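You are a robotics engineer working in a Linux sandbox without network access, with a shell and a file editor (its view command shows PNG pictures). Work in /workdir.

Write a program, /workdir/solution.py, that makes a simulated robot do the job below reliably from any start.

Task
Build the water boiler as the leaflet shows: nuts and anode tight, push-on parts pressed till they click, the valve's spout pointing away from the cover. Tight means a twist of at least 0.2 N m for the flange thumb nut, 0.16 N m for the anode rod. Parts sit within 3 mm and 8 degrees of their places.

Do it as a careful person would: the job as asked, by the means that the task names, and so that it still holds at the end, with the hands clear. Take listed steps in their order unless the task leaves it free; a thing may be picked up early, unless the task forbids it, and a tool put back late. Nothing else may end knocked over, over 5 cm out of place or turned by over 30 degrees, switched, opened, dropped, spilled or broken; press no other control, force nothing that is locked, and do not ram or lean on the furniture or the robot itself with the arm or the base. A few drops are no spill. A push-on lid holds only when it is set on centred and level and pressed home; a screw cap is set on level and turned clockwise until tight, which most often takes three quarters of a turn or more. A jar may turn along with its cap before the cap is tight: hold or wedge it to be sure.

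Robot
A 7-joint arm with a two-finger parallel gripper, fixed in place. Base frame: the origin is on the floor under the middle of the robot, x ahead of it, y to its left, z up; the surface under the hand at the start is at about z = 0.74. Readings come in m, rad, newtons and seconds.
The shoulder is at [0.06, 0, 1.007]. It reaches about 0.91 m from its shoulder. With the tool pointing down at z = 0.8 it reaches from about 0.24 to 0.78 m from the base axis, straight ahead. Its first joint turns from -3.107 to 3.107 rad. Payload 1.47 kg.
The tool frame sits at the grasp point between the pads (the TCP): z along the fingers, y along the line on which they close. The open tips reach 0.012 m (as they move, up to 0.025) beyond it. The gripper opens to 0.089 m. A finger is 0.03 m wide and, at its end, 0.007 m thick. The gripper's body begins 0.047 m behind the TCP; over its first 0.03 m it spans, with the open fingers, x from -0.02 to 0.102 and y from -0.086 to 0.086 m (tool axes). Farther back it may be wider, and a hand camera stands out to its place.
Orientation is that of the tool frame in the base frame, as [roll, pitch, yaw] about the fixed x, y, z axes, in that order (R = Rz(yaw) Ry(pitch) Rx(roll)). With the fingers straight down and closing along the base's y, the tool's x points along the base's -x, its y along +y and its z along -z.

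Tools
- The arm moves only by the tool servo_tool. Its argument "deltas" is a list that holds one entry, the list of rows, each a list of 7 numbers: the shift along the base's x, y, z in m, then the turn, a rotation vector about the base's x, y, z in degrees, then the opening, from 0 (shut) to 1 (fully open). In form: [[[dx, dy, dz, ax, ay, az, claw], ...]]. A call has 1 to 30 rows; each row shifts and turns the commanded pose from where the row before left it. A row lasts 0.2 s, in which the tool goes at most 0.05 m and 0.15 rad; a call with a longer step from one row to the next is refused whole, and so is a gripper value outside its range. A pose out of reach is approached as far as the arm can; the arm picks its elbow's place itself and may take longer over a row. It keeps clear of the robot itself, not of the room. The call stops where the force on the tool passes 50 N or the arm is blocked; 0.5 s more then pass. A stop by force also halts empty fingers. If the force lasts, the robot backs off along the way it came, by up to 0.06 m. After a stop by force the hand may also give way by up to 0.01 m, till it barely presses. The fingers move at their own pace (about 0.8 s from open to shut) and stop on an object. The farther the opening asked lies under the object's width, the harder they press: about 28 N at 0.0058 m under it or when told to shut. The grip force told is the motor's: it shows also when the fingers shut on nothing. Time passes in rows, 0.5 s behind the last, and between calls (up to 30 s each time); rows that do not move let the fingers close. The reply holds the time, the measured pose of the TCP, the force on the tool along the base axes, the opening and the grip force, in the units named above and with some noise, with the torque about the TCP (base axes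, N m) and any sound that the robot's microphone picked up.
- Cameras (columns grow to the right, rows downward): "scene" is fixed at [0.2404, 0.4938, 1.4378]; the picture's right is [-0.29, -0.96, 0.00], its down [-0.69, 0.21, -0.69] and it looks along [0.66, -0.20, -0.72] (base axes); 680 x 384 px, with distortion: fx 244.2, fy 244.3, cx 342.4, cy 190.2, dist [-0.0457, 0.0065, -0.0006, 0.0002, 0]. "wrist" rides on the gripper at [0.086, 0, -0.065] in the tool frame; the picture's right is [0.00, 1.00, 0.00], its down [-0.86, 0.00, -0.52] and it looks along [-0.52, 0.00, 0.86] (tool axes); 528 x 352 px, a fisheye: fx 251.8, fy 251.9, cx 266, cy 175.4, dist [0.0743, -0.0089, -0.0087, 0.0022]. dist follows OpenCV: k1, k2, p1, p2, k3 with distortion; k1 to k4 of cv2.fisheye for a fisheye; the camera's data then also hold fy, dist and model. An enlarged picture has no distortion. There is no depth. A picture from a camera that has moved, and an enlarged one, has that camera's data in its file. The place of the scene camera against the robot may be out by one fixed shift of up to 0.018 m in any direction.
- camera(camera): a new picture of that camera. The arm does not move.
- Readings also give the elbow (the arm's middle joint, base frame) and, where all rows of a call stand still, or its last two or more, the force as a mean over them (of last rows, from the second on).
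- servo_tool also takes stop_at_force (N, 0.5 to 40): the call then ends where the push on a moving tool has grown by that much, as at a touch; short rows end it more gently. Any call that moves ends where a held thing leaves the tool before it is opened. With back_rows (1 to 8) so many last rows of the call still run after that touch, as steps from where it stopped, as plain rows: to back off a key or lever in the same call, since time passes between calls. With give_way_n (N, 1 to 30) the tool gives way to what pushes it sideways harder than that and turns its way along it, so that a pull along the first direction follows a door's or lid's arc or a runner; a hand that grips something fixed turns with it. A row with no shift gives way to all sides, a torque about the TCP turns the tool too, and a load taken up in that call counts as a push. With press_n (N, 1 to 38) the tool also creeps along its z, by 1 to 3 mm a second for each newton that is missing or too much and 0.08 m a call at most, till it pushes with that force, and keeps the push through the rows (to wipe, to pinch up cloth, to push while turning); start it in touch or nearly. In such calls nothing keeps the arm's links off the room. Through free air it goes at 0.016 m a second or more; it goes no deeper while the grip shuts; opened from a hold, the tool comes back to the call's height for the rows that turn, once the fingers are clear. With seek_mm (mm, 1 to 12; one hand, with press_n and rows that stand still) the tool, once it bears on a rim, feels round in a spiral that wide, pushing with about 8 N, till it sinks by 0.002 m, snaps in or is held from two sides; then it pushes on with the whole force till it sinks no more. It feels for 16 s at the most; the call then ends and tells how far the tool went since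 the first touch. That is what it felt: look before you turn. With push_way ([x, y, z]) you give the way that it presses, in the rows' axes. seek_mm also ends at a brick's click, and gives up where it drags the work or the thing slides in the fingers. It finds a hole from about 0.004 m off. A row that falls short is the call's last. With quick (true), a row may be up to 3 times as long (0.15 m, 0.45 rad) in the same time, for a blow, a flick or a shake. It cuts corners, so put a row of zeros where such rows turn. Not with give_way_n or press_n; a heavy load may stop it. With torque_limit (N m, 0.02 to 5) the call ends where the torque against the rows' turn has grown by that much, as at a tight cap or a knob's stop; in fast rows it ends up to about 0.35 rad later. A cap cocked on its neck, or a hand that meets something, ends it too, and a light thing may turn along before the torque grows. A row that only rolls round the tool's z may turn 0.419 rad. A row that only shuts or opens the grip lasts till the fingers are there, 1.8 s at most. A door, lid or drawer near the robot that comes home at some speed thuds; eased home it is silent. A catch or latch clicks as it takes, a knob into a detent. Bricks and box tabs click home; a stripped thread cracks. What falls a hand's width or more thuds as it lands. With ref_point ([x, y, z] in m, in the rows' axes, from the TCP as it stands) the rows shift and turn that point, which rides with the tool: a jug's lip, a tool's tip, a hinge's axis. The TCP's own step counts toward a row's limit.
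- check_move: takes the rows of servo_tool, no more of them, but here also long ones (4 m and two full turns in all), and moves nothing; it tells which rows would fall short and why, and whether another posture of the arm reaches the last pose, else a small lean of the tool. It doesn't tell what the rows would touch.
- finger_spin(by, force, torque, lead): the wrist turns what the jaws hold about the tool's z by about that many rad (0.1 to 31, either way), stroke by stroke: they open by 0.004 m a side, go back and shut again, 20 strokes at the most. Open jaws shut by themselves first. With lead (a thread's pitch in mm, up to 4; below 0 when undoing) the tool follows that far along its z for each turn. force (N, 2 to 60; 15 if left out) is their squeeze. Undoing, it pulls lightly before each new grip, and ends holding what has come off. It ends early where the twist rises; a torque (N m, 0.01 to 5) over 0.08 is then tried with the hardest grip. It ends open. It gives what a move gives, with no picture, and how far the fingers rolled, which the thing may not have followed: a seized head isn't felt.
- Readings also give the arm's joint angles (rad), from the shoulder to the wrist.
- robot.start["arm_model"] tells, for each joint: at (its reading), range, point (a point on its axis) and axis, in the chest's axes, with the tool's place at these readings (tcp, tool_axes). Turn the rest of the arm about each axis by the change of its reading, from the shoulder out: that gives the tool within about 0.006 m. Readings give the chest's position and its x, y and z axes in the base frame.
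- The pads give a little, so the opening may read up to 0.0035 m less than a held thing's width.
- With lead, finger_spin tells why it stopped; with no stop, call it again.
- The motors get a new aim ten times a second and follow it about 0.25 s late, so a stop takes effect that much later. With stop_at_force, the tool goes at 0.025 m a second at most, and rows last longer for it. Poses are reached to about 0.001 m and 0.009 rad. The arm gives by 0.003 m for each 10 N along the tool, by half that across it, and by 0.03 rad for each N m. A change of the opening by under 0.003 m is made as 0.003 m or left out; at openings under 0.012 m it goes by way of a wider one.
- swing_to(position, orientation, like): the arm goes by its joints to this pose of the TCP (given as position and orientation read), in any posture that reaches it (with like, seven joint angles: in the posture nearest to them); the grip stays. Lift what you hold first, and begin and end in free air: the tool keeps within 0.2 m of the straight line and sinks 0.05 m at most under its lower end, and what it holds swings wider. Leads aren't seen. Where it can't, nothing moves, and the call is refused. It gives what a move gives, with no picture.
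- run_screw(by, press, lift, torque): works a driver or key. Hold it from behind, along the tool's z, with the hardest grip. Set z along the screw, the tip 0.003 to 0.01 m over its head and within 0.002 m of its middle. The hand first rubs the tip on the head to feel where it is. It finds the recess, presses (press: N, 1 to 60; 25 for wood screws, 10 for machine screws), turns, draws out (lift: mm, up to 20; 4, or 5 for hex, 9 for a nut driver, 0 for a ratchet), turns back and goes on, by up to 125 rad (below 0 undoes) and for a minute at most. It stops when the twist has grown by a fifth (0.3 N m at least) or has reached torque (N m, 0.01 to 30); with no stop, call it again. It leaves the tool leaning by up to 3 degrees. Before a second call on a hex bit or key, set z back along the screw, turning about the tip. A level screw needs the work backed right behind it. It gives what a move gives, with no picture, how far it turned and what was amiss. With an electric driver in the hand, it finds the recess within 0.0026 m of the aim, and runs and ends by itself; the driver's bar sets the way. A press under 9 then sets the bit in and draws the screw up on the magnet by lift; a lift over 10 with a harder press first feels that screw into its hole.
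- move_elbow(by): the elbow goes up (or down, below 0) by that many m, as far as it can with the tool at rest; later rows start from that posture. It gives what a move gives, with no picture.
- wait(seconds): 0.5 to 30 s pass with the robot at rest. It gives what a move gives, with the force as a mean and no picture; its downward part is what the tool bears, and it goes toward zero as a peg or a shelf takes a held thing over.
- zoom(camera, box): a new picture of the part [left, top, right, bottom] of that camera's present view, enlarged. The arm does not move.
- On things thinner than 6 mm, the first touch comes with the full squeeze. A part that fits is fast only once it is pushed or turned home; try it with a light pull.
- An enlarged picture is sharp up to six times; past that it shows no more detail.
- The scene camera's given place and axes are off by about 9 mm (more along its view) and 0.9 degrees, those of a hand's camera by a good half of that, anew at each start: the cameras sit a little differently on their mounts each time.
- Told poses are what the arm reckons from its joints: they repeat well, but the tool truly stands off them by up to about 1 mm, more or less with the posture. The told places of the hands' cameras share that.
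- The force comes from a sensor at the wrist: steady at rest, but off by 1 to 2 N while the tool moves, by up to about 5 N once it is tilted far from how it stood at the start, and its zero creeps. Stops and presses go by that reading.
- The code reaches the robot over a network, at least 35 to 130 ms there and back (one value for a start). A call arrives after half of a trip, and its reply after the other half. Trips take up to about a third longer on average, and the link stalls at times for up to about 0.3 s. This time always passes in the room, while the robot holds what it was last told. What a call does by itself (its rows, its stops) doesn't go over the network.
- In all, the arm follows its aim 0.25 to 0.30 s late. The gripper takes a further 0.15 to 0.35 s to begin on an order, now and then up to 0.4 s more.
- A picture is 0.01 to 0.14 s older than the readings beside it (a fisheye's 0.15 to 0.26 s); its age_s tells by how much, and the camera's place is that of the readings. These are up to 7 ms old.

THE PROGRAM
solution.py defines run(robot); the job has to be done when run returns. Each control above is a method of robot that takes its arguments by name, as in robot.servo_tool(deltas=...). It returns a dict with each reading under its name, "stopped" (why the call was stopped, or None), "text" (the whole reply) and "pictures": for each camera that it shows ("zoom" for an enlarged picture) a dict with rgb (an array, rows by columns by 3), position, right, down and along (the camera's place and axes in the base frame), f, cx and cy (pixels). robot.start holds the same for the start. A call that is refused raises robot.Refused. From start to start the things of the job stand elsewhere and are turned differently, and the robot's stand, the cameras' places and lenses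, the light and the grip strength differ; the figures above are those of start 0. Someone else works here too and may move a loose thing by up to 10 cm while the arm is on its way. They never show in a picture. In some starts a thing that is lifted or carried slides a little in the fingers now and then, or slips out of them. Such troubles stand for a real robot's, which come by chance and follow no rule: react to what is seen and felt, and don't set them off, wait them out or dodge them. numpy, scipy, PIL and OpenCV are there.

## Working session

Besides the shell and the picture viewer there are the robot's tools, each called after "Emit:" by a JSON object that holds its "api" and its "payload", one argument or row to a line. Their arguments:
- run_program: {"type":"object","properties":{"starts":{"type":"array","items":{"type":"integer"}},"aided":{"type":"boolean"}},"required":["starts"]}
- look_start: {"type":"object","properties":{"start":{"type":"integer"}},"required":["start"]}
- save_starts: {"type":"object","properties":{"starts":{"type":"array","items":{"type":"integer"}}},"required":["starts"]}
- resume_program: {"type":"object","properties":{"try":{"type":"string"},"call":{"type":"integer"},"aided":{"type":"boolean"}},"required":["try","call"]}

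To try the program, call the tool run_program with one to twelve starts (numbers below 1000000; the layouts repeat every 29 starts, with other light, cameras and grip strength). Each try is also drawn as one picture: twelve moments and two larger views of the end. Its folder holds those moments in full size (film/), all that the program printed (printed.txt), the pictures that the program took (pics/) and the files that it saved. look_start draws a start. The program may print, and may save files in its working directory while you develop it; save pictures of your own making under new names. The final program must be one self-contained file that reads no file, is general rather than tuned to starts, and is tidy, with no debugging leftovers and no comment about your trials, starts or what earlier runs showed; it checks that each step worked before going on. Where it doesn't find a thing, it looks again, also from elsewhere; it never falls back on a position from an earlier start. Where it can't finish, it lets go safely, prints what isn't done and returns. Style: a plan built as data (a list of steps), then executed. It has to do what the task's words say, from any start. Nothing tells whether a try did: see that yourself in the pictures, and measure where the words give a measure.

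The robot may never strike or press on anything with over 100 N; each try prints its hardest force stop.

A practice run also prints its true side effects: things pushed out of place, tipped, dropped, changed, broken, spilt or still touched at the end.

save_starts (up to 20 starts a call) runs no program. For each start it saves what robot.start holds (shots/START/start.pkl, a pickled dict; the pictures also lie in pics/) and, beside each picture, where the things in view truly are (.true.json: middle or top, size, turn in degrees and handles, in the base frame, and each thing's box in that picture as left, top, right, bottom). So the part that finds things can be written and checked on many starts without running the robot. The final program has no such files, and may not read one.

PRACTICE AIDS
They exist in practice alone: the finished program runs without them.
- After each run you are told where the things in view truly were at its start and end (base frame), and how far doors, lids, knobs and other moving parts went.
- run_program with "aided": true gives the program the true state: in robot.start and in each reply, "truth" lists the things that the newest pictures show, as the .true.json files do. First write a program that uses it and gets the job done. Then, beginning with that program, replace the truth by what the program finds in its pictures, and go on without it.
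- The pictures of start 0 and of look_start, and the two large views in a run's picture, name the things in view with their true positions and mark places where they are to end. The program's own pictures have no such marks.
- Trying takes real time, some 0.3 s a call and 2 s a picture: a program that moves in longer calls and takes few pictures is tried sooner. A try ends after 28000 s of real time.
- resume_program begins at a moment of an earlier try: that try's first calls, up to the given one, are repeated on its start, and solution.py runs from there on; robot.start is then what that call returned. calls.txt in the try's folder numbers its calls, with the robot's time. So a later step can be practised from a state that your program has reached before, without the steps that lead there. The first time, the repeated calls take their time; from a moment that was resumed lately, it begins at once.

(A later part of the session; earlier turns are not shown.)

Emit:
{"api": "run_program", "payload": {
  "starts": [1,4,8,13,18,19,22,23,24,25,27,28],
  "aided": true
}}

```text
start 1: the program ran to its end; ended at 69 s after 67 calls; force stops 0; side effects: none; picture: runs/015_start1/film.png
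truly, at the start (base frame, m): boiler tank middle [0.5, 0.242, 0.812], turned -53.0 degrees; flange gasket middle [0.622, -0.001, 0.746], turned 120.0 degrees; heating element middle [0.656, -0.215, 0.794], turned -51.0 degrees; insulating bush middle [0.226, 0.669, 0.746], turned -173.0 degrees; insulating bush middle [0.168, 0.327, 0.746], turned 146.0 degrees; insulating bush middle [0.306, 0.249, 0.746], turned 18.0 degrees; insulating bush middle [0.535, 0.599, 0.746], turned -7.0 degrees; red pipe collar middle [0.145, 0.47, 0.745], turned -46.0 degrees; blue pipe collar middle [0.287, 0.435, 0.745], turned -36.0 degrees; flange thumb nut middle [0.851, -0.024, 0.747], turned 2.0 degrees; flange thumb nut middle [0.691, -0.076, 0.747], turned -155.0 degrees; flange thumb nut middle [0.454, 0.017, 0.747], turned -77.0 degrees; flange thumb nut middle [0.701, 0.209, 0.747], turned 147.0 degrees; rod thermostat middle [0.384, 0.111, 0.759], turned -67.0 degrees; terminal cover middle [0.41, 0.507, 0.779], turned -148.0 degrees; thermostat knob middle [0.228, 0.367, 0.749], turned 154.0 degrees
truly, at the end (base frame, m): boiler tank middle [0.5, 0.242, 0.812], turned -53.0 degrees; flange gasket middle [0.622, -0.001, 0.746], turned 120.0 degrees; heating element middle [0.656, -0.215, 0.794], turned -51.0 degrees; insulating bush middle [0.226, 0.669, 0.746], turned -173.0 degrees; insulating bush middle [0.168, 0.327, 0.746], turned 146.0 degrees; insulating bush middle [0.306, 0.249, 0.746], turned 18.0 degrees; insulating bush middle [0.535, 0.599, 0.746], turned -7.0 degrees; red pipe collar middle [0.145, 0.47, 0.745], turned -46.0 degrees; blue pipe collar middle [0.287, 0.435, 0.745], turned -36.0 degrees; flange thumb nut middle [0.851, -0.024, 0.747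], turned 2.0 degrees; flange thumb nut middle [0.691, -0.076, 0.747], turned -155.0 degrees; flange thumb nut middle [0.454, 0.017, 0.747], turned -77.0 degrees; flange thumb nut middle [0.701, 0.209, 0.747], turned 147.0 degrees; rod thermostat middle [0.384, 0.111, 0.759], turned -67.0 degrees; terminal cover middle [0.41, 0.507, 0.779], turned -148.0 degrees; thermostat knob middle [0.228, 0.367, 0.749], turned 154.0 degrees

start 4: the program ran to its end; ended at 73 s after 67 calls; force stops 0; side effects: none; picture: runs/015_start4/film.png
truly, at the start (base frame, m): boiler tank middle [0.419, 0.453, 0.812], turned -56.0 degrees; flange gasket middle [0.394, 0.14, 0.746], turned 162.0 degrees; heating element middle [0.615, 0.06, 0.794], turned -68.0 degrees; insulating bush middle [0.148, 0.782, 0.746], turned -1.0 degrees; insulating bush middle [0.272, 0.301, 0.746], turned 47.0 degrees; insulating bush middle [0.172, 0.365, 0.746], turned 32.0 degrees; insulating bush middle [0.145, 0.52, 0.746], turned -69.0 degrees; red pipe collar middle [0.046, 0.516, 0.745], turned 67.0 degrees; blue pipe collar middle [0.172, 0.632, 0.745], turned -41.0 degrees; flange thumb nut middle [0.69, 0.262, 0.747], turned -139.0 degrees; flange thumb nut middle [0.726, 0.126, 0.747], turned 130.0 degrees; flange thumb nut middle [0.487, 0.17, 0.747], turned -15.0 degrees; flange thumb nut middle [0.53, 0.225, 0.747], turned 39.0 degrees; rod thermostat middle [0.659, 0.372, 0.759], turned -165.0 degrees; terminal cover middle [0.253, 0.693, 0.779], turned -44.0 degrees; thermostat knob middle [0.099, 0.464, 0.749], turned -117.0 degrees
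truly, at the end (base frame, m): boiler tank middle [0.419, 0.453, 0.812], turned -56.0 degrees; flange gasket middle [0.394, 0.14, 0.746], turned 162.0 degrees; heating element middle [0.615, 0.06, 0.794], turned -68.0 degrees; insulating bush middle [0.148, 0.782, 0.746], turned -1.0 degrees; insulating bush middle [0.272, 0.301, 0.746], turned 47.0 degrees; insulating bush middle [0.172, 0.365, 0.746], turned 32.0 degrees; insulating bush middle [0.145, 0.52, 0.746], turned -69.0 degrees; red pipe collar middle [0.046, 0.516, 0.745], turned 67.0 degrees; blue pipe collar middle [0.172, 0.632, 0.745], turned -41.0 degrees; flange thumb nut middle [0.69, 0.262, 0.747], turned -139.0 degrees; flange thumb nut middle [0.726, 0.126, 0.747], turned 130.0 degrees; flange thumb nut middle [0.487, 0.17, 0.747], turned -15.0 degrees; flange thumb nut middle [0.53, 0.225, 0.747], turned 39.0 degrees; rod thermostat middle [0.659, 0.372, 0.759], turned -165.0 degrees; terminal cover middle [0.253, 0.693, 0.779], turned -44.0 degrees; thermostat knob middle [0.099, 0.464, 0.749], turned -117.0 degrees

start 8: the program ran to its end; ended at 76 s after 67 calls; force stops 0; side effects: none; picture: runs/015_start8/film.png
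truly, at the start (base frame, m): boiler tank middle [0.602, 0.026, 0.812], turned 96.0 degrees; flange gasket middle [0.534, -0.445, 0.746], turned 47.0 degrees; heating element middle [0.359, -0.444, 0.794], turned -98.0 degrees; insulating bush middle [0.403, 0.31, 0.746], turned -52.0 degrees; insulating bush middle [0.319, 0.426, 0.746], turned 27.0 degrees; insulating bush middle [0.321, 0.565, 0.746], turned -136.0 degrees; insulating bush middle [0.455, 0.139, 0.746], turned -5.0 degrees; red pipe collar middle [0.36, 0.224, 0.745], turned 13.0 degrees; blue pipe collar middle [0.728, 0.306, 0.745], turned -125.0 degrees; flange thumb nut middle [0.355, -0.054, 0.747], turned -20.0 degrees; flange thumb nut middle [0.454, 0.062, 0.747], turned -9.0 degrees; flange thumb nut middle [0.327, 0.045, 0.747], turned -94.0 degrees; flange thumb nut middle [0.341, -0.105, 0.747], turned 176.0 degrees; rod thermostat middle [0.831, -0.388, 0.759], turned 43.0 degrees; terminal cover middle [0.562, 0.297, 0.779], turned -97.0 degrees; thermostat knob middle [0.506, 0.502, 0.749], turned -87.0 degrees
truly, at the end (base frame, m): boiler tank middle [0.602, 0.026, 0.812], turned 96.0 degrees; flange gasket middle [0.534, -0.445, 0.746], turned 47.0 degrees; heating element middle [0.359, -0.444, 0.794], turned -98.0 degrees; insulating bush middle [0.403, 0.31, 0.746], turned -52.0 degrees; insulating bush middle [0.319, 0.426, 0.746], turned 27.0 degrees; insulating bush middle [0.321, 0.565, 0.746], turned -136.0 degrees; insulating bush middle [0.455, 0.139, 0.746], turned -5.0 degrees; red pipe collar middle [0.36, 0.224, 0.745], turned 13.0 degrees; blue pipe collar middle [0.728, 0.306, 0.745], turned -125.0 degrees; flange thumb nut middle [0.355, -0.054, 0.747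], turned -20.0 degrees; flange thumb nut middle [0.454, 0.062, 0.747], turned -9.0 degrees; flange thumb nut middle [0.327, 0.045, 0.747], turned -94.0 degrees; flange thumb nut middle [0.341, -0.105, 0.747], turned 176.0 degrees; rod thermostat middle [0.831, -0.388, 0.759], turned 43.0 degrees; terminal cover middle [0.562, 0.297, 0.779], turned -97.0 degrees; thermostat knob middle [0.506, 0.502, 0.749], turned -87.0 degrees

start 13: the program ran to its end; ended at 69 s after 67 calls; force stops 0; side effects: none; picture: runs/015_start13/film.png
truly, at the start (base frame, m): boiler tank middle [0.433, 0.348, 0.812], turned -43.0 degrees; flange gasket middle [0.476, 0.089, 0.746], turned 67.0 degrees; heating element middle [0.757, -0.002, 0.794], turned -57.0 degrees; insulating bush middle [0.4, 0.211, 0.746], turned -151.0 degrees; insulating bush middle [0.595, 0.425, 0.746], turned 31.0 degrees; insulating bush middle [0.223, 0.492, 0.746], turned 101.0 degrees; insulating bush middle [0.33, 0.512, 0.746], turned 118.0 degrees; red pipe collar middle [0.249, 0.731, 0.745], turned -53.0 degrees; blue pipe collar middle [0.177, 0.414, 0.745], turned -32.0 degrees; flange thumb nut middle [0.284, 0.279, 0.747], turned -144.0 degrees; flange thumb nut middle [0.36, 0.169, 0.747], turned -116.0 degrees; flange thumb nut middle [0.704, 0.263, 0.747], turned -1.0 degrees; flange thumb nut middle [0.79, 0.251, 0.747], turned 132.0 degrees; rod thermostat middle [0.54, 0.154, 0.759], turned -145.0 degrees; terminal cover middle [0.433, 0.668, 0.779], turned 132.0 degrees; thermostat knob middle [0.106, 0.598, 0.749], turned 163.0 degrees
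truly, at the end (base frame, m): boiler tank middle [0.433, 0.348, 0.812], turned -43.0 degrees; flange gasket middle [0.476, 0.089, 0.746], turned 67.0 degrees; heating element middle [0.757, -0.002, 0.794], turned -57.0 degrees; insulating bush middle [0.4, 0.211, 0.746], turned -151.0 degrees; insulating bush middle [0.595, 0.425, 0.746], turned 31.0 degrees; insulating bush middle [0.223, 0.492, 0.746], turned 101.0 degrees; insulating bush middle [0.33, 0.512, 0.746], turned 118.0 degrees; red pipe collar middle [0.249, 0.731, 0.745], turned -53.0 degrees; blue pipe collar middle [0.177, 0.414, 0.745], turned -32.0 degrees; flange thumb nut middle [0.284, 0.279, 0.747], turned -144.0 degrees; flange thumb nut middle [0.36, 0.169, 0.747], turned -116.0 degrees; flange thumb nut middle [0.704, 0.263, 0.747], turned -1.0 degrees; flange thumb nut middle [0.79, 0.251, 0.747], turned 132.0 degrees; rod thermostat middle [0.54, 0.154, 0.759], turned -145.0 degrees; terminal cover middle [0.433, 0.668, 0.779], turned 132.0 degrees; thermostat knob middle [0.106, 0.598, 0.749], turned 163.0 degrees

start 18: the program ran to its end; ended at 67 s after 67 calls; force stops 0; side effects: none; picture: runs/015_start18/film.png
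truly, at the start (base frame, m): boiler tank middle [0.478, 0.084, 0.812], turned 93.0 degrees; flange gasket middle [0.512, -0.4, 0.746], turned 65.0 degrees; heating element middle [0.388, -0.382, 0.794], turned -81.0 degrees; insulating bush middle [0.321, 0.316, 0.746], turned 52.0 degrees; insulating bush middle [0.281, 0.105, 0.746], turned -7.0 degrees; insulating bush middle [0.36, 0.415, 0.746], turned -67.0 degrees; insulating bush middle [0.283, 0.498, 0.746], turned 120.0 degrees; red pipe collar middle [0.299, 0.429, 0.745], turned -83.0 degrees; blue pipe collar middle [0.325, 0.165, 0.745], turned -18.0 degrees; flange thumb nut middle [0.312, -0.05, 0.747], turned -138.0 degrees; flange thumb nut middle [0.617, -0.185, 0.747], turned 146.0 degrees; flange thumb nut middle [0.355, -0.283, 0.747], turned -45.0 degrees; flange thumb nut middle [0.639, -0.302, 0.747], turned 163.0 degrees; rod thermostat middle [0.674, -0.047, 0.759], turned -132.0 degrees; terminal cover middle [0.546, 0.384, 0.779], turned 105.0 degrees; thermostat knob middle [0.411, 0.599, 0.749], turned 175.0 degrees
truly, at the end (base frame, m): boiler tank middle [0.478, 0.084, 0.812], turned 93.0 degrees; flange gasket middle [0.512, -0.4, 0.746], turned 65.0 degrees; heating element middle [0.388, -0.382, 0.794], turned -81.0 degrees; insulating bush middle [0.321, 0.316, 0.746], turned 52.0 degrees; insulating bush middle [0.281, 0.105, 0.746], turned -7.0 degrees; insulating bush middle [0.36, 0.415, 0.746], turned -67.0 degrees; insulating bush middle [0.283, 0.498, 0.746], turned 120.0 degrees; red pipe collar middle [0.299, 0.429, 0.745], turned -83.0 degrees; blue pipe collar middle [0.325, 0.165, 0.745], turned -18.0 degrees; flange thumb nut middle [0.312, -0.05, 0.747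], turned -138.0 degrees; flange thumb nut middle [0.617, -0.185, 0.747], turned 146.0 degrees; flange thumb nut middle [0.355, -0.283, 0.747], turned -45.0 degrees; rod thermostat middle [0.674, -0.047, 0.759], turned -132.0 degrees; terminal cover middle [0.546, 0.384, 0.779], turned 105.0 degrees; thermostat knob middle [0.411, 0.599, 0.749], turned 175.0 degrees; anode rod middle [0.275, -0.111, 0.747], turned -77.0 degrees

start 19: the program ran to its end; ended at 66 s after 67 calls; force stops 0; side effects: none; picture: runs/015_start19/film.png
truly, at the start (base frame, m): boiler tank middle [0.453, 0.058, 0.812], turned -91.0 degrees; flange gasket middle [0.654, -0.08, 0.746], turned -8.0 degrees; heating element middle [0.371, -0.418, 0.794], turned -87.0 degrees; insulating bush middle [0.573, 0.196, 0.746], turned 20.0 degrees; insulating bush middle [0.529, 0.333, 0.746], turned -49.0 degrees; insulating bush middle [0.602, 0.467, 0.746], turned -133.0 degrees; insulating bush middle [0.345, 0.374, 0.746], turned -131.0 degrees; red pipe collar middle [0.302, 0.559, 0.745], turned -118.0 degrees; blue pipe collar middle [0.588, 0.551, 0.745], turned 6.0 degrees; flange thumb nut middle [0.665, -0.277, 0.747], turned 40.0 degrees; flange thumb nut middle [0.68, -0.177, 0.747], turned -17.0 degrees; flange thumb nut middle [0.431, -0.152, 0.747], turned -157.0 degrees; flange thumb nut middle [0.318, -0.095, 0.747], turned 76.0 degrees; rod thermostat middle [0.334, -0.325, 0.759], turned -180.0 degrees; terminal cover middle [0.654, 0.349, 0.779], turned 33.0 degrees; thermostat knob middle [0.424, 0.398, 0.749], turned 160.0 degrees
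truly, at the end (base frame, m): boiler tank middle [0.453, 0.058, 0.812], turned -91.0 degrees; flange gasket middle [0.654, -0.08, 0.746], turned -8.0 degrees; heating element middle [0.371, -0.418, 0.794], turned -87.0 degrees; insulating bush middle [0.573, 0.196, 0.746], turned 20.0 degrees; insulating bush middle [0.529, 0.333, 0.746], turned -49.0 degrees; insulating bush middle [0.602, 0.467, 0.746], turned -133.0 degrees; insulating bush middle [0.345, 0.374, 0.746], turned -131.0 degrees; red pipe collar middle [0.302, 0.559, 0.745], turned -118.0 degrees; blue pipe collar middle [0.588, 0.551, 0.745], turned 6.0 degrees; flange thumb nut middle [0.665, -0.277, 0.747], turned 40.0 degrees; flange thumb nut middle [0.68, -0.177, 0.747], turned -17.0 degrees; flange thumb nut middle [0.318, -0.095, 0.747], turned 76.0 degrees; rod thermostat middle [0.334, -0.325, 0.759], turned -180.0 degrees; terminal cover middle [0.654, 0.349, 0.779], turned 33.0 degrees; thermostat knob middle [0.424, 0.398, 0.749], turned 160.0 degrees; anode rod middle [0.522, -0.447, 0.752], turned -30.0 degrees

start 22: the program ran to its end; ended at 65 s after 67 calls; force stops 0; side effects: none; picture: runs/015_start22/film.png
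truly, at the start (base frame, m): boiler tank middle [0.516, -0.002, 0.812], turned 26.0 degrees; flange gasket middle [0.38, -0.227, 0.746], turned -84.0 degrees; heating element middle [0.322, -0.478, 0.794], turned -98.0 degrees; insulating bush middle [0.379, 0.299, 0.746], turned 73.0 degrees; insulating bush middle [0.296, -0.018, 0.746], turned -9.0 degrees; insulating bush middle [0.685, 0.22, 0.746], turned -67.0 degrees; insulating bush middle [0.474, 0.399, 0.746], turned -100.0 degrees; red pipe collar middle [0.314, 0.379, 0.745], turned -110.0 degrees; blue pipe collar middle [0.562, 0.45, 0.745], turned 71.0 degrees; flange thumb nut middle [0.264, -0.262, 0.747], turned 35.0 degrees; flange thumb nut middle [0.291, -0.079, 0.747], turned 102.0 degrees; flange thumb nut middle [0.669, -0.21, 0.747], turned -88.0 degrees; flange thumb nut middle [0.293, -0.21, 0.747], turned 104.0 degrees; rod thermostat middle [0.41, -0.334, 0.759], turned 128.0 degrees; terminal cover middle [0.575, 0.26, 0.779], turned -97.0 degrees; thermostat knob middle [0.401, 0.395, 0.749], turned 99.0 degrees
truly, at the end (base frame, m): boiler tank middle [0.516, -0.002, 0.812], turned 26.0 degrees; flange gasket middle [0.38, -0.227, 0.746], turned -84.0 degrees; heating element middle [0.322, -0.478, 0.794], turned -98.0 degrees; insulating bush middle [0.379, 0.299, 0.746], turned 73.0 degrees; insulating bush middle [0.296, -0.018, 0.746], turned -9.0 degrees; insulating bush middle [0.685, 0.22, 0.746], turned -67.0 degrees; insulating bush middle [0.474, 0.399, 0.746], turned -100.0 degrees; red pipe collar middle [0.314, 0.379, 0.745], turned -110.0 degrees; blue pipe collar middle [0.562, 0.45, 0.745], turned 71.0 degrees; flange thumb nut middle [0.264, -0.262, 0.747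], turned 35.0 degrees; flange thumb nut middle [0.291, -0.079, 0.747], turned 102.0 degrees; flange thumb nut middle [0.669, -0.21, 0.747], turned -88.0 degrees; flange thumb nut middle [0.293, -0.21, 0.747], turned 104.0 degrees; rod thermostat middle [0.41, -0.334, 0.759], turned 128.0 degrees; terminal cover middle [0.575, 0.26, 0.779], turned -97.0 degrees; thermostat knob middle [0.401, 0.395, 0.749], turned 99.0 degrees

start 23: the program ran to its end; ended at 69 s after 67 calls; force stops 0; side effects: none; picture: runs/015_start23/film.png
truly, at the start (base frame, m): boiler tank middle [0.632, 0.066, 0.812], turned -173.0 degrees; flange gasket middle [0.754, -0.256, 0.746], turned 55.0 degrees; heating element middle [0.5, -0.252, 0.794], turned -66.0 degrees; insulating bush middle [0.38, 0.299, 0.746], turned -123.0 degrees; insulating bush middle [0.401, 0.516, 0.746], turned 155.0 degrees; insulating bush middle [0.758, 0.451, 0.746], turned 51.0 degrees; insulating bush middle [0.404, 0.155, 0.746], turned 51.0 degrees; red pipe collar middle [0.49, 0.574, 0.745], turned -8.0 degrees; blue pipe collar middle [0.624, 0.555, 0.745], turned -105.0 degrees; flange thumb nut middle [0.43, -0.09, 0.747], turned -142.0 degrees; flange thumb nut middle [0.395, 0.006, 0.747], turned -102.0 degrees; flange thumb nut middle [0.49, -0.403, 0.747], turned -142.0 degrees; flange thumb nut middle [0.525, -0.102, 0.747], turned -20.0 degrees; rod thermostat middle [0.703, -0.123, 0.759], turned 77.0 degrees; terminal cover middle [0.655, 0.29, 0.779], turned -50.0 degrees; thermostat knob middle [0.487, 0.314, 0.749], turned -19.0 degrees
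truly, at the end (base frame, m): boiler tank middle [0.632, 0.066, 0.812], turned -173.0 degrees; flange gasket middle [0.754, -0.256, 0.746], turned 55.0 degrees; heating element middle [0.5, -0.252, 0.794], turned -66.0 degrees; insulating bush middle [0.38, 0.299, 0.746], turned -123.0 degrees; insulating bush middle [0.401, 0.516, 0.746], turned 155.0 degrees; insulating bush middle [0.758, 0.451, 0.746], turned 51.0 degrees; insulating bush middle [0.404, 0.155, 0.746], turned 51.0 degrees; red pipe collar middle [0.49, 0.574, 0.745], turned -8.0 degrees; blue pipe collar middle [0.624, 0.555, 0.745], turned -105.0 degrees; flange thumb nut middle [0.43, -0.09, 0.747], turned -142.0 degrees; flange thumb nut middle [0.395, 0.006, 0.747], turned -102.0 degrees; flange thumb nut middle [0.49, -0.403, 0.747], turned -142.0 degrees; flange thumb nut middle [0.525, -0.102, 0.747], turned -20.0 degrees; rod thermostat middle [0.703, -0.123, 0.759], turned 77.0 degrees; terminal cover middle [0.655, 0.29, 0.779], turned -50.0 degrees; thermostat knob middle [0.487, 0.314, 0.749], turned -19.0 degrees

start 24: the program ran to its end; ended at 63 s after 67 calls; force stops 0; side effects: none; picture: runs/015_start24/film.png
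truly, at the start (base frame, m): boiler tank middle [0.434, -0.005, 0.812], turned -85.0 degrees; flange gasket middle [0.247, -0.06, 0.746], turned -11.0 degrees; heating element middle [0.359, -0.479, 0.794], turned -90.0 degrees; insulating bush middle [0.224, 0.287, 0.746], turned -129.0 degrees; insulating bush middle [0.291, 0.125, 0.746], turned 46.0 degrees; insulating bush middle [0.235, 0.14, 0.746], turned -158.0 degrees; red pipe collar middle [0.608, 0.181, 0.745], turned -20.0 degrees; blue pipe collar middle [0.439, 0.474, 0.745], turned 161.0 degrees; flange thumb nut middle [0.396, -0.23, 0.747], turned -29.0 degrees; flange thumb nut middle [0.309, -0.272, 0.747], turned 70.0 degrees; flange thumb nut middle [0.439, -0.3, 0.747], turned 178.0 degrees; flange thumb nut middle [0.559, -0.425, 0.747], turned -159.0 degrees; rod thermostat middle [0.592, -0.206, 0.759], turned -130.0 degrees; terminal cover middle [0.41, 0.305, 0.779], turned 135.0 degrees; thermostat knob middle [0.289, 0.037, 0.749], turned -6.0 degrees; anode cap middle [0.274, 0.312, 0.753], turned -159.0 degrees
truly, at the end (base frame, m): boiler tank middle [0.434, -0.005, 0.812], turned -85.0 degrees; flange gasket middle [0.247, -0.06, 0.746], turned -11.0 degrees; heating element middle [0.359, -0.479, 0.794], turned -90.0 degrees; insulating bush middle [0.224, 0.287, 0.746], turned -129.0 degrees; insulating bush middle [0.291, 0.125, 0.746], turned 46.0 degrees; insulating bush middle [0.235, 0.14, 0.746], turned -158.0 degrees; red pipe collar middle [0.608, 0.181, 0.745], turned -20.0 degrees; blue pipe collar middle [0.439, 0.474, 0.745], turned 161.0 degrees; flange thumb nut middle [0.396, -0.23, 0.747], turned -29.0 degrees; flange thumb nut middle [0.309, -0.272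, 0.747], turned 70.0 degrees; flange thumb nut middle [0.439, -0.3, 0.747], turned 178.0 degrees; flange thumb nut middle [0.559, -0.425, 0.747], turned -159.0 degrees; rod thermostat middle [0.592, -0.206, 0.759], turned -130.0 degrees; terminal cover middle [0.41, 0.305, 0.779], turned 135.0 degrees; thermostat knob middle [0.289, 0.037, 0.749], turned -6.0 degrees; anode cap middle [0.274, 0.312, 0.753], turned -159.0 degrees

start 25: the program ran to its end; ended at 68 s after 67 calls; force stops 0; side effects: none; picture: runs/015_start25/film.png
truly, at the start (base frame, m): boiler tank middle [0.438, 0.416, 0.812], turned -129.0 degrees; flange gasket middle [0.406, 0.161, 0.746], turned -23.0 degrees; heating element middle [0.602, 0.096, 0.794], turned -42.0 degrees; insulating bush middle [0.594, 0.344, 0.746], turned 125.0 degrees; insulating bush middle [0.363, 0.54, 0.746], turned 119.0 degrees; insulating bush middle [0.068, 0.425, 0.746], turned -90.0 degrees; insulating bush middle [0.301, 0.777, 0.746], turned 107.0 degrees; red pipe collar middle [0.225, 0.638, 0.745], turned 144.0 degrees; blue pipe collar middle [-0.004, 0.489, 0.745], turned 11.0 degrees; flange thumb nut middle [0.321, 0.233, 0.747], turned 126.0 degrees; flange thumb nut middle [0.565, 0.311, 0.747], turned 33.0 degrees; flange thumb nut middle [0.711, 0.08, 0.747], turned -64.0 degrees; flange thumb nut middle [0.452, 0.216, 0.747], turned -22.0 degrees; rod thermostat middle [0.829, 0.181, 0.759], turned 63.0 degrees; terminal cover middle [0.211, 0.491, 0.779], turned 61.0 degrees; thermostat knob middle [0.051, 0.65, 0.749], turned 129.0 degrees
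truly, at the end (base frame, m): boiler tank middle [0.438, 0.416, 0.812], turned -129.0 degrees; flange gasket middle [0.406, 0.161, 0.746], turned -23.0 degrees; heating element middle [0.602, 0.096, 0.794], turned -42.0 degrees; insulating bush middle [0.594, 0.344, 0.746], turned 125.0 degrees; insulating bush middle [0.363, 0.54, 0.746], turned 119.0 degrees; insulating bush middle [0.068, 0.425, 0.746], turned -90.0 degrees; insulating bush middle [0.301, 0.777, 0.746], turned 107.0 degrees; red pipe collar middle [0.225, 0.638, 0.745], turned 144.0 degrees; blue pipe collar middle [-0.004, 0.489, 0.745], turned 11.0 degrees; flange thumb nut middle [0.321, 0.233, 0.747], turned 126.0 degrees; flange thumb nut middle [0.565, 0.311, 0.747], turned 33.0 degrees; flange thumb nut middle [0.711, 0.08, 0.747], turned -64.0 degrees; flange thumb nut middle [0.452, 0.216, 0.747], turned -22.0 degrees; rod thermostat middle [0.829, 0.181, 0.759], turned 63.0 degrees; terminal cover middle [0.211, 0.491, 0.779], turned 61.0 degrees; thermostat knob middle [0.051, 0.65, 0.749], turned 129.0 degrees

start 27: the program ran to its end; ended at 65 s after 67 calls; force stops 0; side effects: none; picture: runs/015_start27/film.png
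truly, at the start (base frame, m): boiler tank middle [0.473, 0.059, 0.812], turned -82.0 degrees; flange gasket middle [0.294, 0.139, 0.746], turned -138.0 degrees; heating element middle [0.418, -0.441, 0.794], turned -113.0 degrees; insulating bush middle [0.355, 0.34, 0.746], turned -177.0 degrees; insulating bush middle [0.277, 0.207, 0.746], turned -136.0 degrees; insulating bush middle [0.423, 0.299, 0.746], turned -120.0 degrees; insulating bush middle [0.271, 0.294, 0.746], turned -155.0 degrees; red pipe collar middle [0.647, 0.175, 0.745], turned 126.0 degrees; blue pipe collar middle [0.603, 0.54, 0.745], turned 87.0 degrees; flange thumb nut middle [0.638, 0.03, 0.747], turned 89.0 degrees; flange thumb nut middle [0.665, -0.264, 0.747], turned 15.0 degrees; flange thumb nut middle [0.38, -0.313, 0.747], turned -2.0 degrees; rod thermostat middle [0.346, -0.076, 0.759], turned -79.0 degrees; terminal cover middle [0.593, 0.346, 0.779], turned -79.0 degrees; thermostat knob middle [0.298, 0.564, 0.749], turned -124.0 degrees; anode rod middle [0.611, -0.235, 0.752], turned 66.0 degrees
truly, at the end (base frame, m): boiler tank middle [0.473, 0.059, 0.812], turned -82.0 degrees; flange gasket middle [0.294, 0.139, 0.746], turned -138.0 degrees; heating element middle [0.418, -0.441, 0.794], turned -113.0 degrees; insulating bush middle [0.355, 0.34, 0.746], turned -177.0 degrees; insulating bush middle [0.277, 0.207, 0.746], turned -136.0 degrees; insulating bush middle [0.423, 0.299, 0.746], turned -120.0 degrees; insulating bush middle [0.271, 0.294, 0.746], turned -155.0 degrees; red pipe collar middle [0.647, 0.175, 0.745], turned 126.0 degrees; blue pipe collar middle [0.603, 0.54, 0.745], turned 87.0 degrees; flange thumb nut middle [0.638, 0.03,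 0.747], turned 89.0 degrees; flange thumb nut middle [0.665, -0.264, 0.747], turned 15.0 degrees; flange thumb nut middle [0.38, -0.313, 0.747], turned -2.0 degrees; rod thermostat middle [0.346, -0.076, 0.759], turned -79.0 degrees; terminal cover middle [0.593, 0.346, 0.779], turned -79.0 degrees; thermostat knob middle [0.298, 0.564, 0.749], turned -124.0 degrees; anode rod middle [0.611, -0.235, 0.752], turned 66.0 degrees

start 28: the program ran to its end; ended at 65 s after 67 calls; force stops 0; side effects: none; picture: runs/015_start28/film.png
truly, at the start (base frame, m): boiler tank middle [0.364, 0.358, 0.812], turned -43.0 degrees; flange gasket middle [0.47, 0.117, 0.746], turned -159.0 degrees; heating element middle [0.642, 0.018, 0.794], turned -58.0 degrees; insulating bush middle [0.224, 0.206, 0.746], turned 167.0 degrees; insulating bush middle [0.425, 0.551, 0.746], turned 88.0 degrees; insulating bush middle [0.287, 0.265, 0.746], turned -139.0 degrees; insulating bush middle [0.356, 0.555, 0.746], turned -160.0 degrees; red pipe collar middle [0.242, 0.286, 0.745], turned 46.0 degrees; blue pipe collar middle [0.064, 0.735, 0.745], turned 138.0 degrees; flange thumb nut middle [0.46, 0.472, 0.747], turned -114.0 degrees; flange thumb nut middle [0.558, 0.379, 0.747], turned -21.0 degrees; flange thumb nut middle [0.818, 0.173, 0.747], turned 76.0 degrees; rod thermostat middle [0.319, 0.152, 0.759], turned -109.0 degrees; terminal cover middle [0.2, 0.582, 0.779], turned -141.0 degrees; thermostat knob middle [-0.026, 0.494, 0.749], turned 76.0 degrees; anode rod middle [0.627, 0.316, 0.751], turned -45.0 degrees
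truly, at the end (base frame, m): boiler tank middle [0.364, 0.358, 0.812], turned -43.0 degrees; flange gasket middle [0.47, 0.117, 0.746], turned -159.0 degrees; heating element middle [0.642, 0.018, 0.794], turned -58.0 degrees; insulating bush middle [0.224, 0.206, 0.746], turned 167.0 degrees; insulating bush middle [0.425, 0.551, 0.746], turned 88.0 degrees; insulating bush middle [0.287, 0.265, 0.746], turned -139.0 degrees; insulating bush middle [0.356, 0.555, 0.746], turned -160.0 degrees; red pipe collar middle [0.242, 0.286, 0.745], turned 46.0 degrees; blue pipe collar middle [0.064, 0.735, 0.745], turned 138.0 degrees; flange thumb nut middle [0.46, 0.472, 0.747], turned -114.0 degrees; flange thumb nut middle [0.558, 0.379, 0.747], turned -21.0 degrees; flange thumb nut middle [0.52, 0.18, 0.747], turned 40.0 degrees; flange thumb nut middle [0.818, 0.173, 0.747], turned 76.0 degrees; rod thermostat middle [0.319, 0.152, 0.759], turned -109.0 degrees; terminal cover middle [0.2, 0.582, 0.779], turned -141.0 degrees; thermostat knob middle [-0.026, 0.494, 0.749], turned 76.0 degrees
```

```bash
cd /workdir; for s in 1 4 8 13 18 19 22 23 24 25 27 28; do mv runs/015_start$s/survey.pkl data/$s.pkl; cat runs/015_start$s/log.txt | cut -c1-200; done; rm -f runs/010*/survey.pkl
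```

```text
  [1] swing_to REFUSED it found no way there; nothing moved
  [1] swing_to REFUSED it found no way there; nothing moved
  [1] swing_to REFUSED it found no way there; nothing moved
  [1] swing_to REFUSED it found no way there; nothing moved
  [1] swing_to REFUSED it found no way there; nothing moved
  [1] swing_to REFUSED it found no way there; nothing moved
  [1] swing_to REFUSED it found no way there; nothing moved
  [1] swing_to REFUSED it found no way there; nothing moved
  [1] swing_to REFUSED it found no way there; nothing moved
  [1] swing_to REFUSED it found no way there; nothing moved
  [1] swing_to REFUSED it found no way there; nothing moved
  [1] swing_to REFUSED it found no way there; nothing moved
```

```bash
cd /workdir && rm -f v/a.png; python3 - <<'EOF'
exec(open('/workdir/dev.py').read())
st=pickle.load(open('shots/0/start.pkl','rb')); K=Kinematics(st); S=np.array([.06,0,.74])
for r in(.38,.45,.6):
    P=shift(*(S+r*level(-50*DEG)+.42*UP))@hand_down(-50*DEG,18.5*DEG)@shift(*-NOM[:3,3]); q=K.solve(P); print(q,K.forward(q)[1][2:5])
ims=[np.asarray(pickle.load(open(f'shots/{s}/start.pkl','rb'))['pictures']['scene']['rgb'])[...,::-1] for s in(3,7,13,23)]
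mont(ims,'v/a.png',2,.85)
EOF
```

```text
[-0.872  -0.834   0.      2.5187 -0.0004  1.134   0.0008] [[-0.0796  0.1661  1.2039]
 [-0.0569  0.139   1.2427]
 [ 0.1676 -0.1283  1.2808]]
[-0.8722 -0.5695  0.      2.3663 -0.0004  1.0219  0.0006] [[-0.0417  0.1209  1.2537]
 [-0.0132  0.087   1.282 ]
 [ 0.2127 -0.1819  1.2809]]
[-0.8724 -0.053   0.      1.9077 -0.0003  0.964   0.0004] [[ 0.05    0.0118  1.2996]
 [ 0.0837 -0.0283  1.3023]
 [ 0.3091 -0.2968  1.2809]]
```

View /workdir/v/a.png

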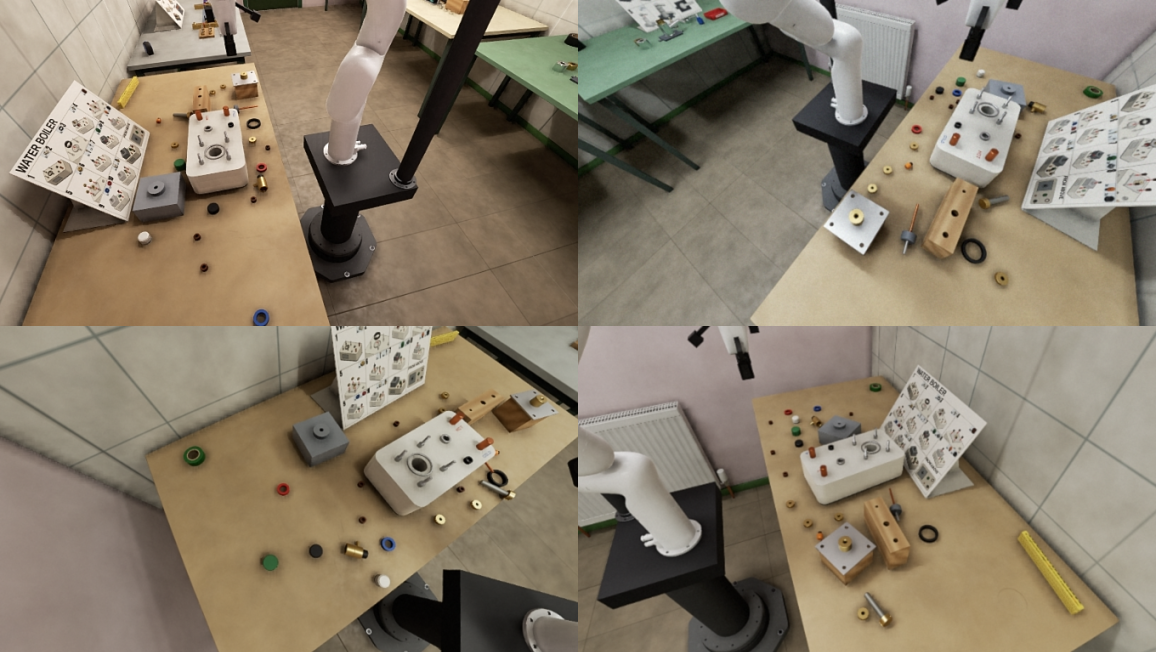

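```bash
cd /workdir
cat >> src/30_fit.py <<'EOF'
def fit_mount(pictures, shape, pose, told_mount):
    """The camera's true place on the hand, and the shape's pose, from pictures taken all round it."""
    play = np.r_[[8 * MM] * 3, [DEG] * 3, 20 * MM, 20 * MM, 3 * MM, 0.05 * DEG, 0.05 * DEG, 5 * DEG]
    first, guess = pose, np.zeros(12)

    def unpack(values):
        step = values * play
        return moved(told_mount, told_mount, step[:6]), moved(first, first, step[6:])

    def misses(values, sightings):
        mount, pose = unpack(values)
        for picture in pictures:
            picture.remount(mount)
        return np.concatenate([values, *[trust * (picture.project(apply(pose, points)) - pixels).ravel()
                                         for picture, points, pixels, trust in sightings]])

    for slack in (1.0, 0.25, 0.06):
        sightings = []
        for picture in pictures:
            seen, trust = fit_shape([picture], shape, pose, slack * np.array([8, 8, 6, 0.7, 0.7, 1.5]))
            outline = Outline(picture, shape, seen, 1, count=40)
            sightings.append((picture, apply(inverse(seen), outline.points), outline.pixels, trust ** 2))
        guess = least_squares(misses, guess, loss="soft_l1", args=(sightings,)).x
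        misses(guess, sightings)
        mount, pose = unpack(guess)
    return mount, pose, np.median([sighting[3] for sighting in sightings]) ** 0.5


EOF
sed -i 's/^from scipy.spatial.transform import Rotation/from scipy.optimize import least_squares\nfrom scipy.spatial.transform import Rotation/' src/00_head.py
cat > ex/cal.py <<'EOF'
exec(open('/workdir/dev.py').read())
st=pickle.load(open('shots/3/start.pkl','rb')); d=st['pictures']['scene']; r=np.array([(402/.85-d['cx'])/d['f'],(179/.85-d['cy'])/d['f'],1])@camera_pose(d)[:3,:3].T; print('mast',d['position']+r*(.74-d['position'][2])/r[2])
rng=np.random.default_rng(1); C={}
for s in [0,7,10,21,1,4,8,13,18,19,22,23,24,25,27,28]:
    D=survey_data(s); t=[t for t in D['truth'].values() if t['name']=='boiler tank'][0]; T=standing_at(*t['centre'][:2],.74,t['yaw']*DEG)
    P=[Picture(d,D['told'],D['told'],.0887) for d in D['cal']]; t0=time.time()
    M,T2,q=fit_mount(P,SHAPES['tank'],T@shift(*rng.normal(0,.003,2))@turn(z=rng.normal(0,.01)),D['told']); C[s]=(M,T2)
    print(s,'dmount',((M-D['told'])[:3,3]/MM).round(1),(turn_between(D['told'],M)/DEG).round(2),'tank',((T2-T)[:3,3]/MM).round(1),(turn_between(T,T2)/DEG).round(2),round(q,2),[round(fit_shape([p],SHAPES['tank'],T2,[.01]*6)[1],2) for p in P],round(time.time()-t0,1))
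pickle.dump(C,open('data/cal.pkl','wb'))
EOF
python3 ex/cal.py
```

```text
mast [-0.11    0.1735  0.74  ]
0 dmount [-3.6  5.5 -4.9] [ 0.65 -0.17 -0.35] tank [0.1 0.4 0.1] [0.02 0.   0.14] 0.86 [0.9, 0.86, 0.85, 0.89, 0.86, 0.84] 3.2
7 dmount [-3.8  1.3 -2.5] [-0.1  -0.41  0.11] tank [-0.4 -0.1  0.5] [-0.01 -0.   -0.31] 0.77 [0.82, 0.74, 0.76, 0.76, 0.78, 0.76] 3.0
10 dmount [ 4.   2.6 -4.7] [ 0.17  0.05 -0.71] tank [ 0.5  0.  -0. ] [ 0.01 -0.   -0.48] 0.86 [0.85, 0.87, 0.9, 0.81, 0.87, 0.82] 2.9
21 dmount [-0.1 -6.6 -7.6] [-0.18 -0.13 -0.39] tank [ 1. -1.  1.] [-0.01 -0.02  0.52] 0.8 [0.83, 0.79, 0.77, 0.79, 0.81, 0.82] 2.9
1 dmount [-4.6  0.3 -1.5] [-0.44  0.42 -0.16] tank [-0.4  0.   1. ] [-0.   -0.01 -0.13] 0.87 [0.87, 0.88, 0.85, 0.88, 0.86] 2.4
4 dmount [ 2.6 -1.6  0. ] [-0.14 -0.14 -0.01] tank [0.8 0.4 1.3] [ 0.01 -0.01 -0.23] 0.87 [0.88, 0.88, 0.85, 0.9, 0.87] 2.4
8 dmount [ 2.7 -7.1 -4. ] [0.17 0.02 0.34] tank [0.6 0.7 0.1] [ 0.01 -0.    0.29] 0.85 [0.83, 0.87, 0.85, 0.85, 0.81] 2.6
13 dmount [-8.9  5.5  6. ] [ 0.59  0.39 -0.18] tank [-0.4  0.   1. ] [-0.01 -0.01  0.24] 0.85 [0.83, 0.85, 0.85, 0.88, 0.85] 2.5
18 dmount [-4.8  0.6  3.6] [-0.26 -0.14  0.62] tank [0.6 0.6 0.7] [ 0.02 -0.   -0.63] 0.86 [0.85, 0.86, 0.86, 0.87, 0.87] 2.5
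19 dmount [  7.9  -2.3 -15.9] [-0.11  0.3  -0.02] tank [-0.9 -0.5 -0.1] [-0.   -0.    0.51] 0.88 [0.88, 0.89, 0.85, 0.88, 0.86] 2.6
22 dmount [-6.5  2.8  1. ] [-0.15  0.29  0.35] tank [0.6 0.3 0.2] [ 0.01 -0.   -0.3 ] 0.84 [0.8, 0.85, 0.82, 0.83, 0.83] 2.5
23 dmount [-5.7 -3.2  8.4] [-0.16  0.38  0.21] tank [ 1.2 -0.5  0.7] [-0.   -0.01  0.28] 0.85 [0.83, 0.81, 0.86, 0.86, 0.84] 2.6
24 dmount [ 4.7 -0.1  4.8] [-0.38  0.1   0.19] tank [-0.8  0.6  1.2] [-0.   -0.    0.36] 0.83 [0.82, 0.84, 0.8, 0.84, 0.83] 2.5
25 dmount [0.5 1.7 6.1] [-0.32 -0.25  0.39] tank [-0.2 -0.  -0.1] [-0.01  0.01 -0.79] 0.84 [0.85, 0.82, 0.87, 0.84, 0.85] 2.5
27 dmount [-4.1 -4.8  2.7] [-0.55  0.07 -0.63] tank [0.2 1.2 0.4] [0.02 0.   0.07] 0.9 [0.91, 0.89, 0.9, 0.92, 0.89] 2.5
28 dmount [-3.4 -2.1 11.2] [-0.29 -0.04 -0.7 ] tank [0.3 0.7 0.8] [0.01 0.   0.45] 0.85 [0.86, 0.85, 0.85, 0.87, 0.84] 2.5
```

```bash
cd /workdir && sed -i 's/for slack in (1.0, 0.25, 0.06):/for slack in (1.4, 0.35, 0.07):/' src/30_fit.py && cat > ex/col.py <<'EOF'
exec(open('/workdir/dev.py').read())
C=pickle.load(open('data/cal.pkl','rb'))
N={'boiler tank':'tank','flange gasket':'gasket','heating element':'element','insulating bush':'bush','flange thumb nut':'nut','anode cap':'anode cap','terminal cover':'cover','thermostat knob':'knob','red pipe collar':'red collar','blue pipe collar':'blue collar','pipe end cap':'pipe cap'}
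def lying(foot,axis,x=None):
    z=unit(axis); x=unit(np.cross(UP,z)) if x is None else unit(x-z*(z@x)); return pose_of(foot,np.c_[x,np.cross(z,x),z])
def tones(rgb):
    l=np.log(cv2.GaussianBlur(rgb,(0,0),.8)+12); return np.dstack([l[...,0]-l[...,1],l[...,1]-l[...,2],l[...,1]])
out={}
grid=np.stack(np.meshgrid(np.arange(528),np.arange(528)),-1).reshape(-1,2)
for s,(M,T) in C.items():
    D=survey_data(s); P=[Picture(d,D['told'],M,.0887) for d in D['tiles']]
    th=[(N[t['name']],standing_at(*t['centre'][:2],t['foot_top_z'][0],t['yaw']*DEG)) for t in D['truth'].values() if t['name'] in N]
    if s==0: th+=[('thermostat',lying((.6697,.0619,.76),(-.275,-.961,0))),('anode',lying((.2237,-.2512,.739),(.98,.048,.19))),('valve',lying((.451,.3465,.754),(.105,.994,0),np.array((-.94,.1,-.33)))),('lamp',lying((.4466,-.1363,.7485),(-.68,-.733,0))),('anode cap',standing_at(.365,.217)),('pipe cap',standing_at(.398,.518)),('rack',standing_at(.537,-.237,.74,-92*DEG))]
    F=[tones(p.rgb) for p in P]; a=np.concatenate([f[::4,::4].reshape(-1,3) for f in F]); w=np.clip(a[:,0]+a[:,1],0,1)**3
    H,ex,ey=np.histogram2d(a[:,0],a[:,1],100,[[-.2,.8]]*2,weights=w); i,j=np.unravel_index(ndimage.gaussian_filter(H,1.5).argmax(),H.shape); ref=np.array([ex[i],ey[j]])+.005
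    Ls=[]
    for p,f in zip(P,F):
        m=norm(f[...,:2]-ref)<.06
        if m.mean()<.05: continue
        L=np.percentile(f[...,2][m],60); Ls.append(np.exp(L)-12); f=f-np.r_[ref,L]; rays=p.rays(grid); far=np.full(len(rays),9.); lab=np.full(len(rays),'',object)
        for k,po in th+[('hand',p.tool)]:
            sh=SHAPES.get(k) or hand_shape(.0887)
            if k!='hand' and not p.holds(p.project(apply(po,sh.middle)),-100): continue
            d,wi=sh.cast(po,p.eye,rays); u=d<far; far[u]=d[u]; lab[u]=np.array([k+'/'+x.colour for x in sh.solids],object)[wi[u]]
        lab=lab.reshape(528,528)
        for k in set(lab.ravel()):
            m=cv2.erode((lab==k).astype('u1'),np.ones((4,4)))>0
            if k=='': m&=(cv2.dilate(np.isin(lab,['bush/brown','nut/brass','knob/black','gasket/black']).astype('u1'),np.ones((25,25)))>0)&(cv2.erode((lab==k).astype('u1'),np.ones((7,7)))>0)
            v=f[m]
            if len(v): out.setdefault(k or 'table',[]).append(v[np.random.permutation(len(v))[:150]])
    print(s,ref,int(min(Ls)),int(max(Ls)),np.median(np.concatenate(out['tank/white'][-4:]),0).round(2))
out={k:np.concatenate(v) for k,v in out.items()}; pickle.dump(out,open('data/col.pkl','wb'))
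EOF
cat > ex/colplot.py <<'EOF'
exec(open('/workdir/dev.py').read())
out=pickle.load(open('data/col.pkl','rb')); ims=[]
for k in sorted(out):
    if k.startswith('hand'): continue
    im=np.full((150,300,3),255,'u1')
    for key,c in(('table',(200,200,200)),(k,(0,0,200))):
        v=out[key][np.random.permutation(len(out[key]))[:3000]]
        im[np.clip(75-v[:,1]*60,0,149).astype(int),np.clip(65+v[:,0]*60,0,149).astype(int)]=c
        im[np.clip(75-v[:,1]*60,0,149).astype(int),np.clip(265+v[:,2]*50,150,299).astype(int)]=c
    cv2.putText(im,k,(2,12),0,.45,0); im[-1]=0; im[:,-1]=0; ims.append(im)
mont(ims,'v/a.png',5)
EOF
rm -f v/a.png; time python3 ex/col.py && python3 ex/colplot.py
```

```text
0 [0.135 0.215] 109 159 [-0.13 -0.21  0.27]
7 [0.125 0.215] 132 162 [-0.11 -0.2   0.21]
10 [0.215 0.325] 100 145 [-0.15 -0.24  0.3 ]
21 [0.165 0.345] 99 146 [-0.14 -0.25  0.28]
1 [0.155 0.265] 117 149 [-0.13 -0.23  0.25]
4 [0.235 0.325] 102 131 [-0.15 -0.23  0.39]
8 [0.145 0.255] 52 156 [-0.15 -0.24  0.3 ]
13 [0.185 0.355] 127 166 [-0.14 -0.25  0.29]
18 [0.145 0.245] 89 142 [-0.12 -0.21  0.24]
19 [0.225 0.365] 41 120 [-0.11 -0.2   0.1 ]
22 [0.215 0.345] 65 168 [-0.15 -0.25  0.27]
23 [0.165 0.285] 57 148 [-0.13 -0.23  0.32]
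24 [0.225 0.315] 109 147 [-0.14 -0.23  0.2 ]
25 [0.105 0.235] 114 160 [-0.13 -0.22  0.28]
27 [0.225 0.255] 93 144 [-0.12 -0.21  0.2 ]
28 [0.225 0.335] 131 174 [-0.15 -0.25  0.31]
real	2m40.525s
user	5m13.026s
sys	0m1.038s
```

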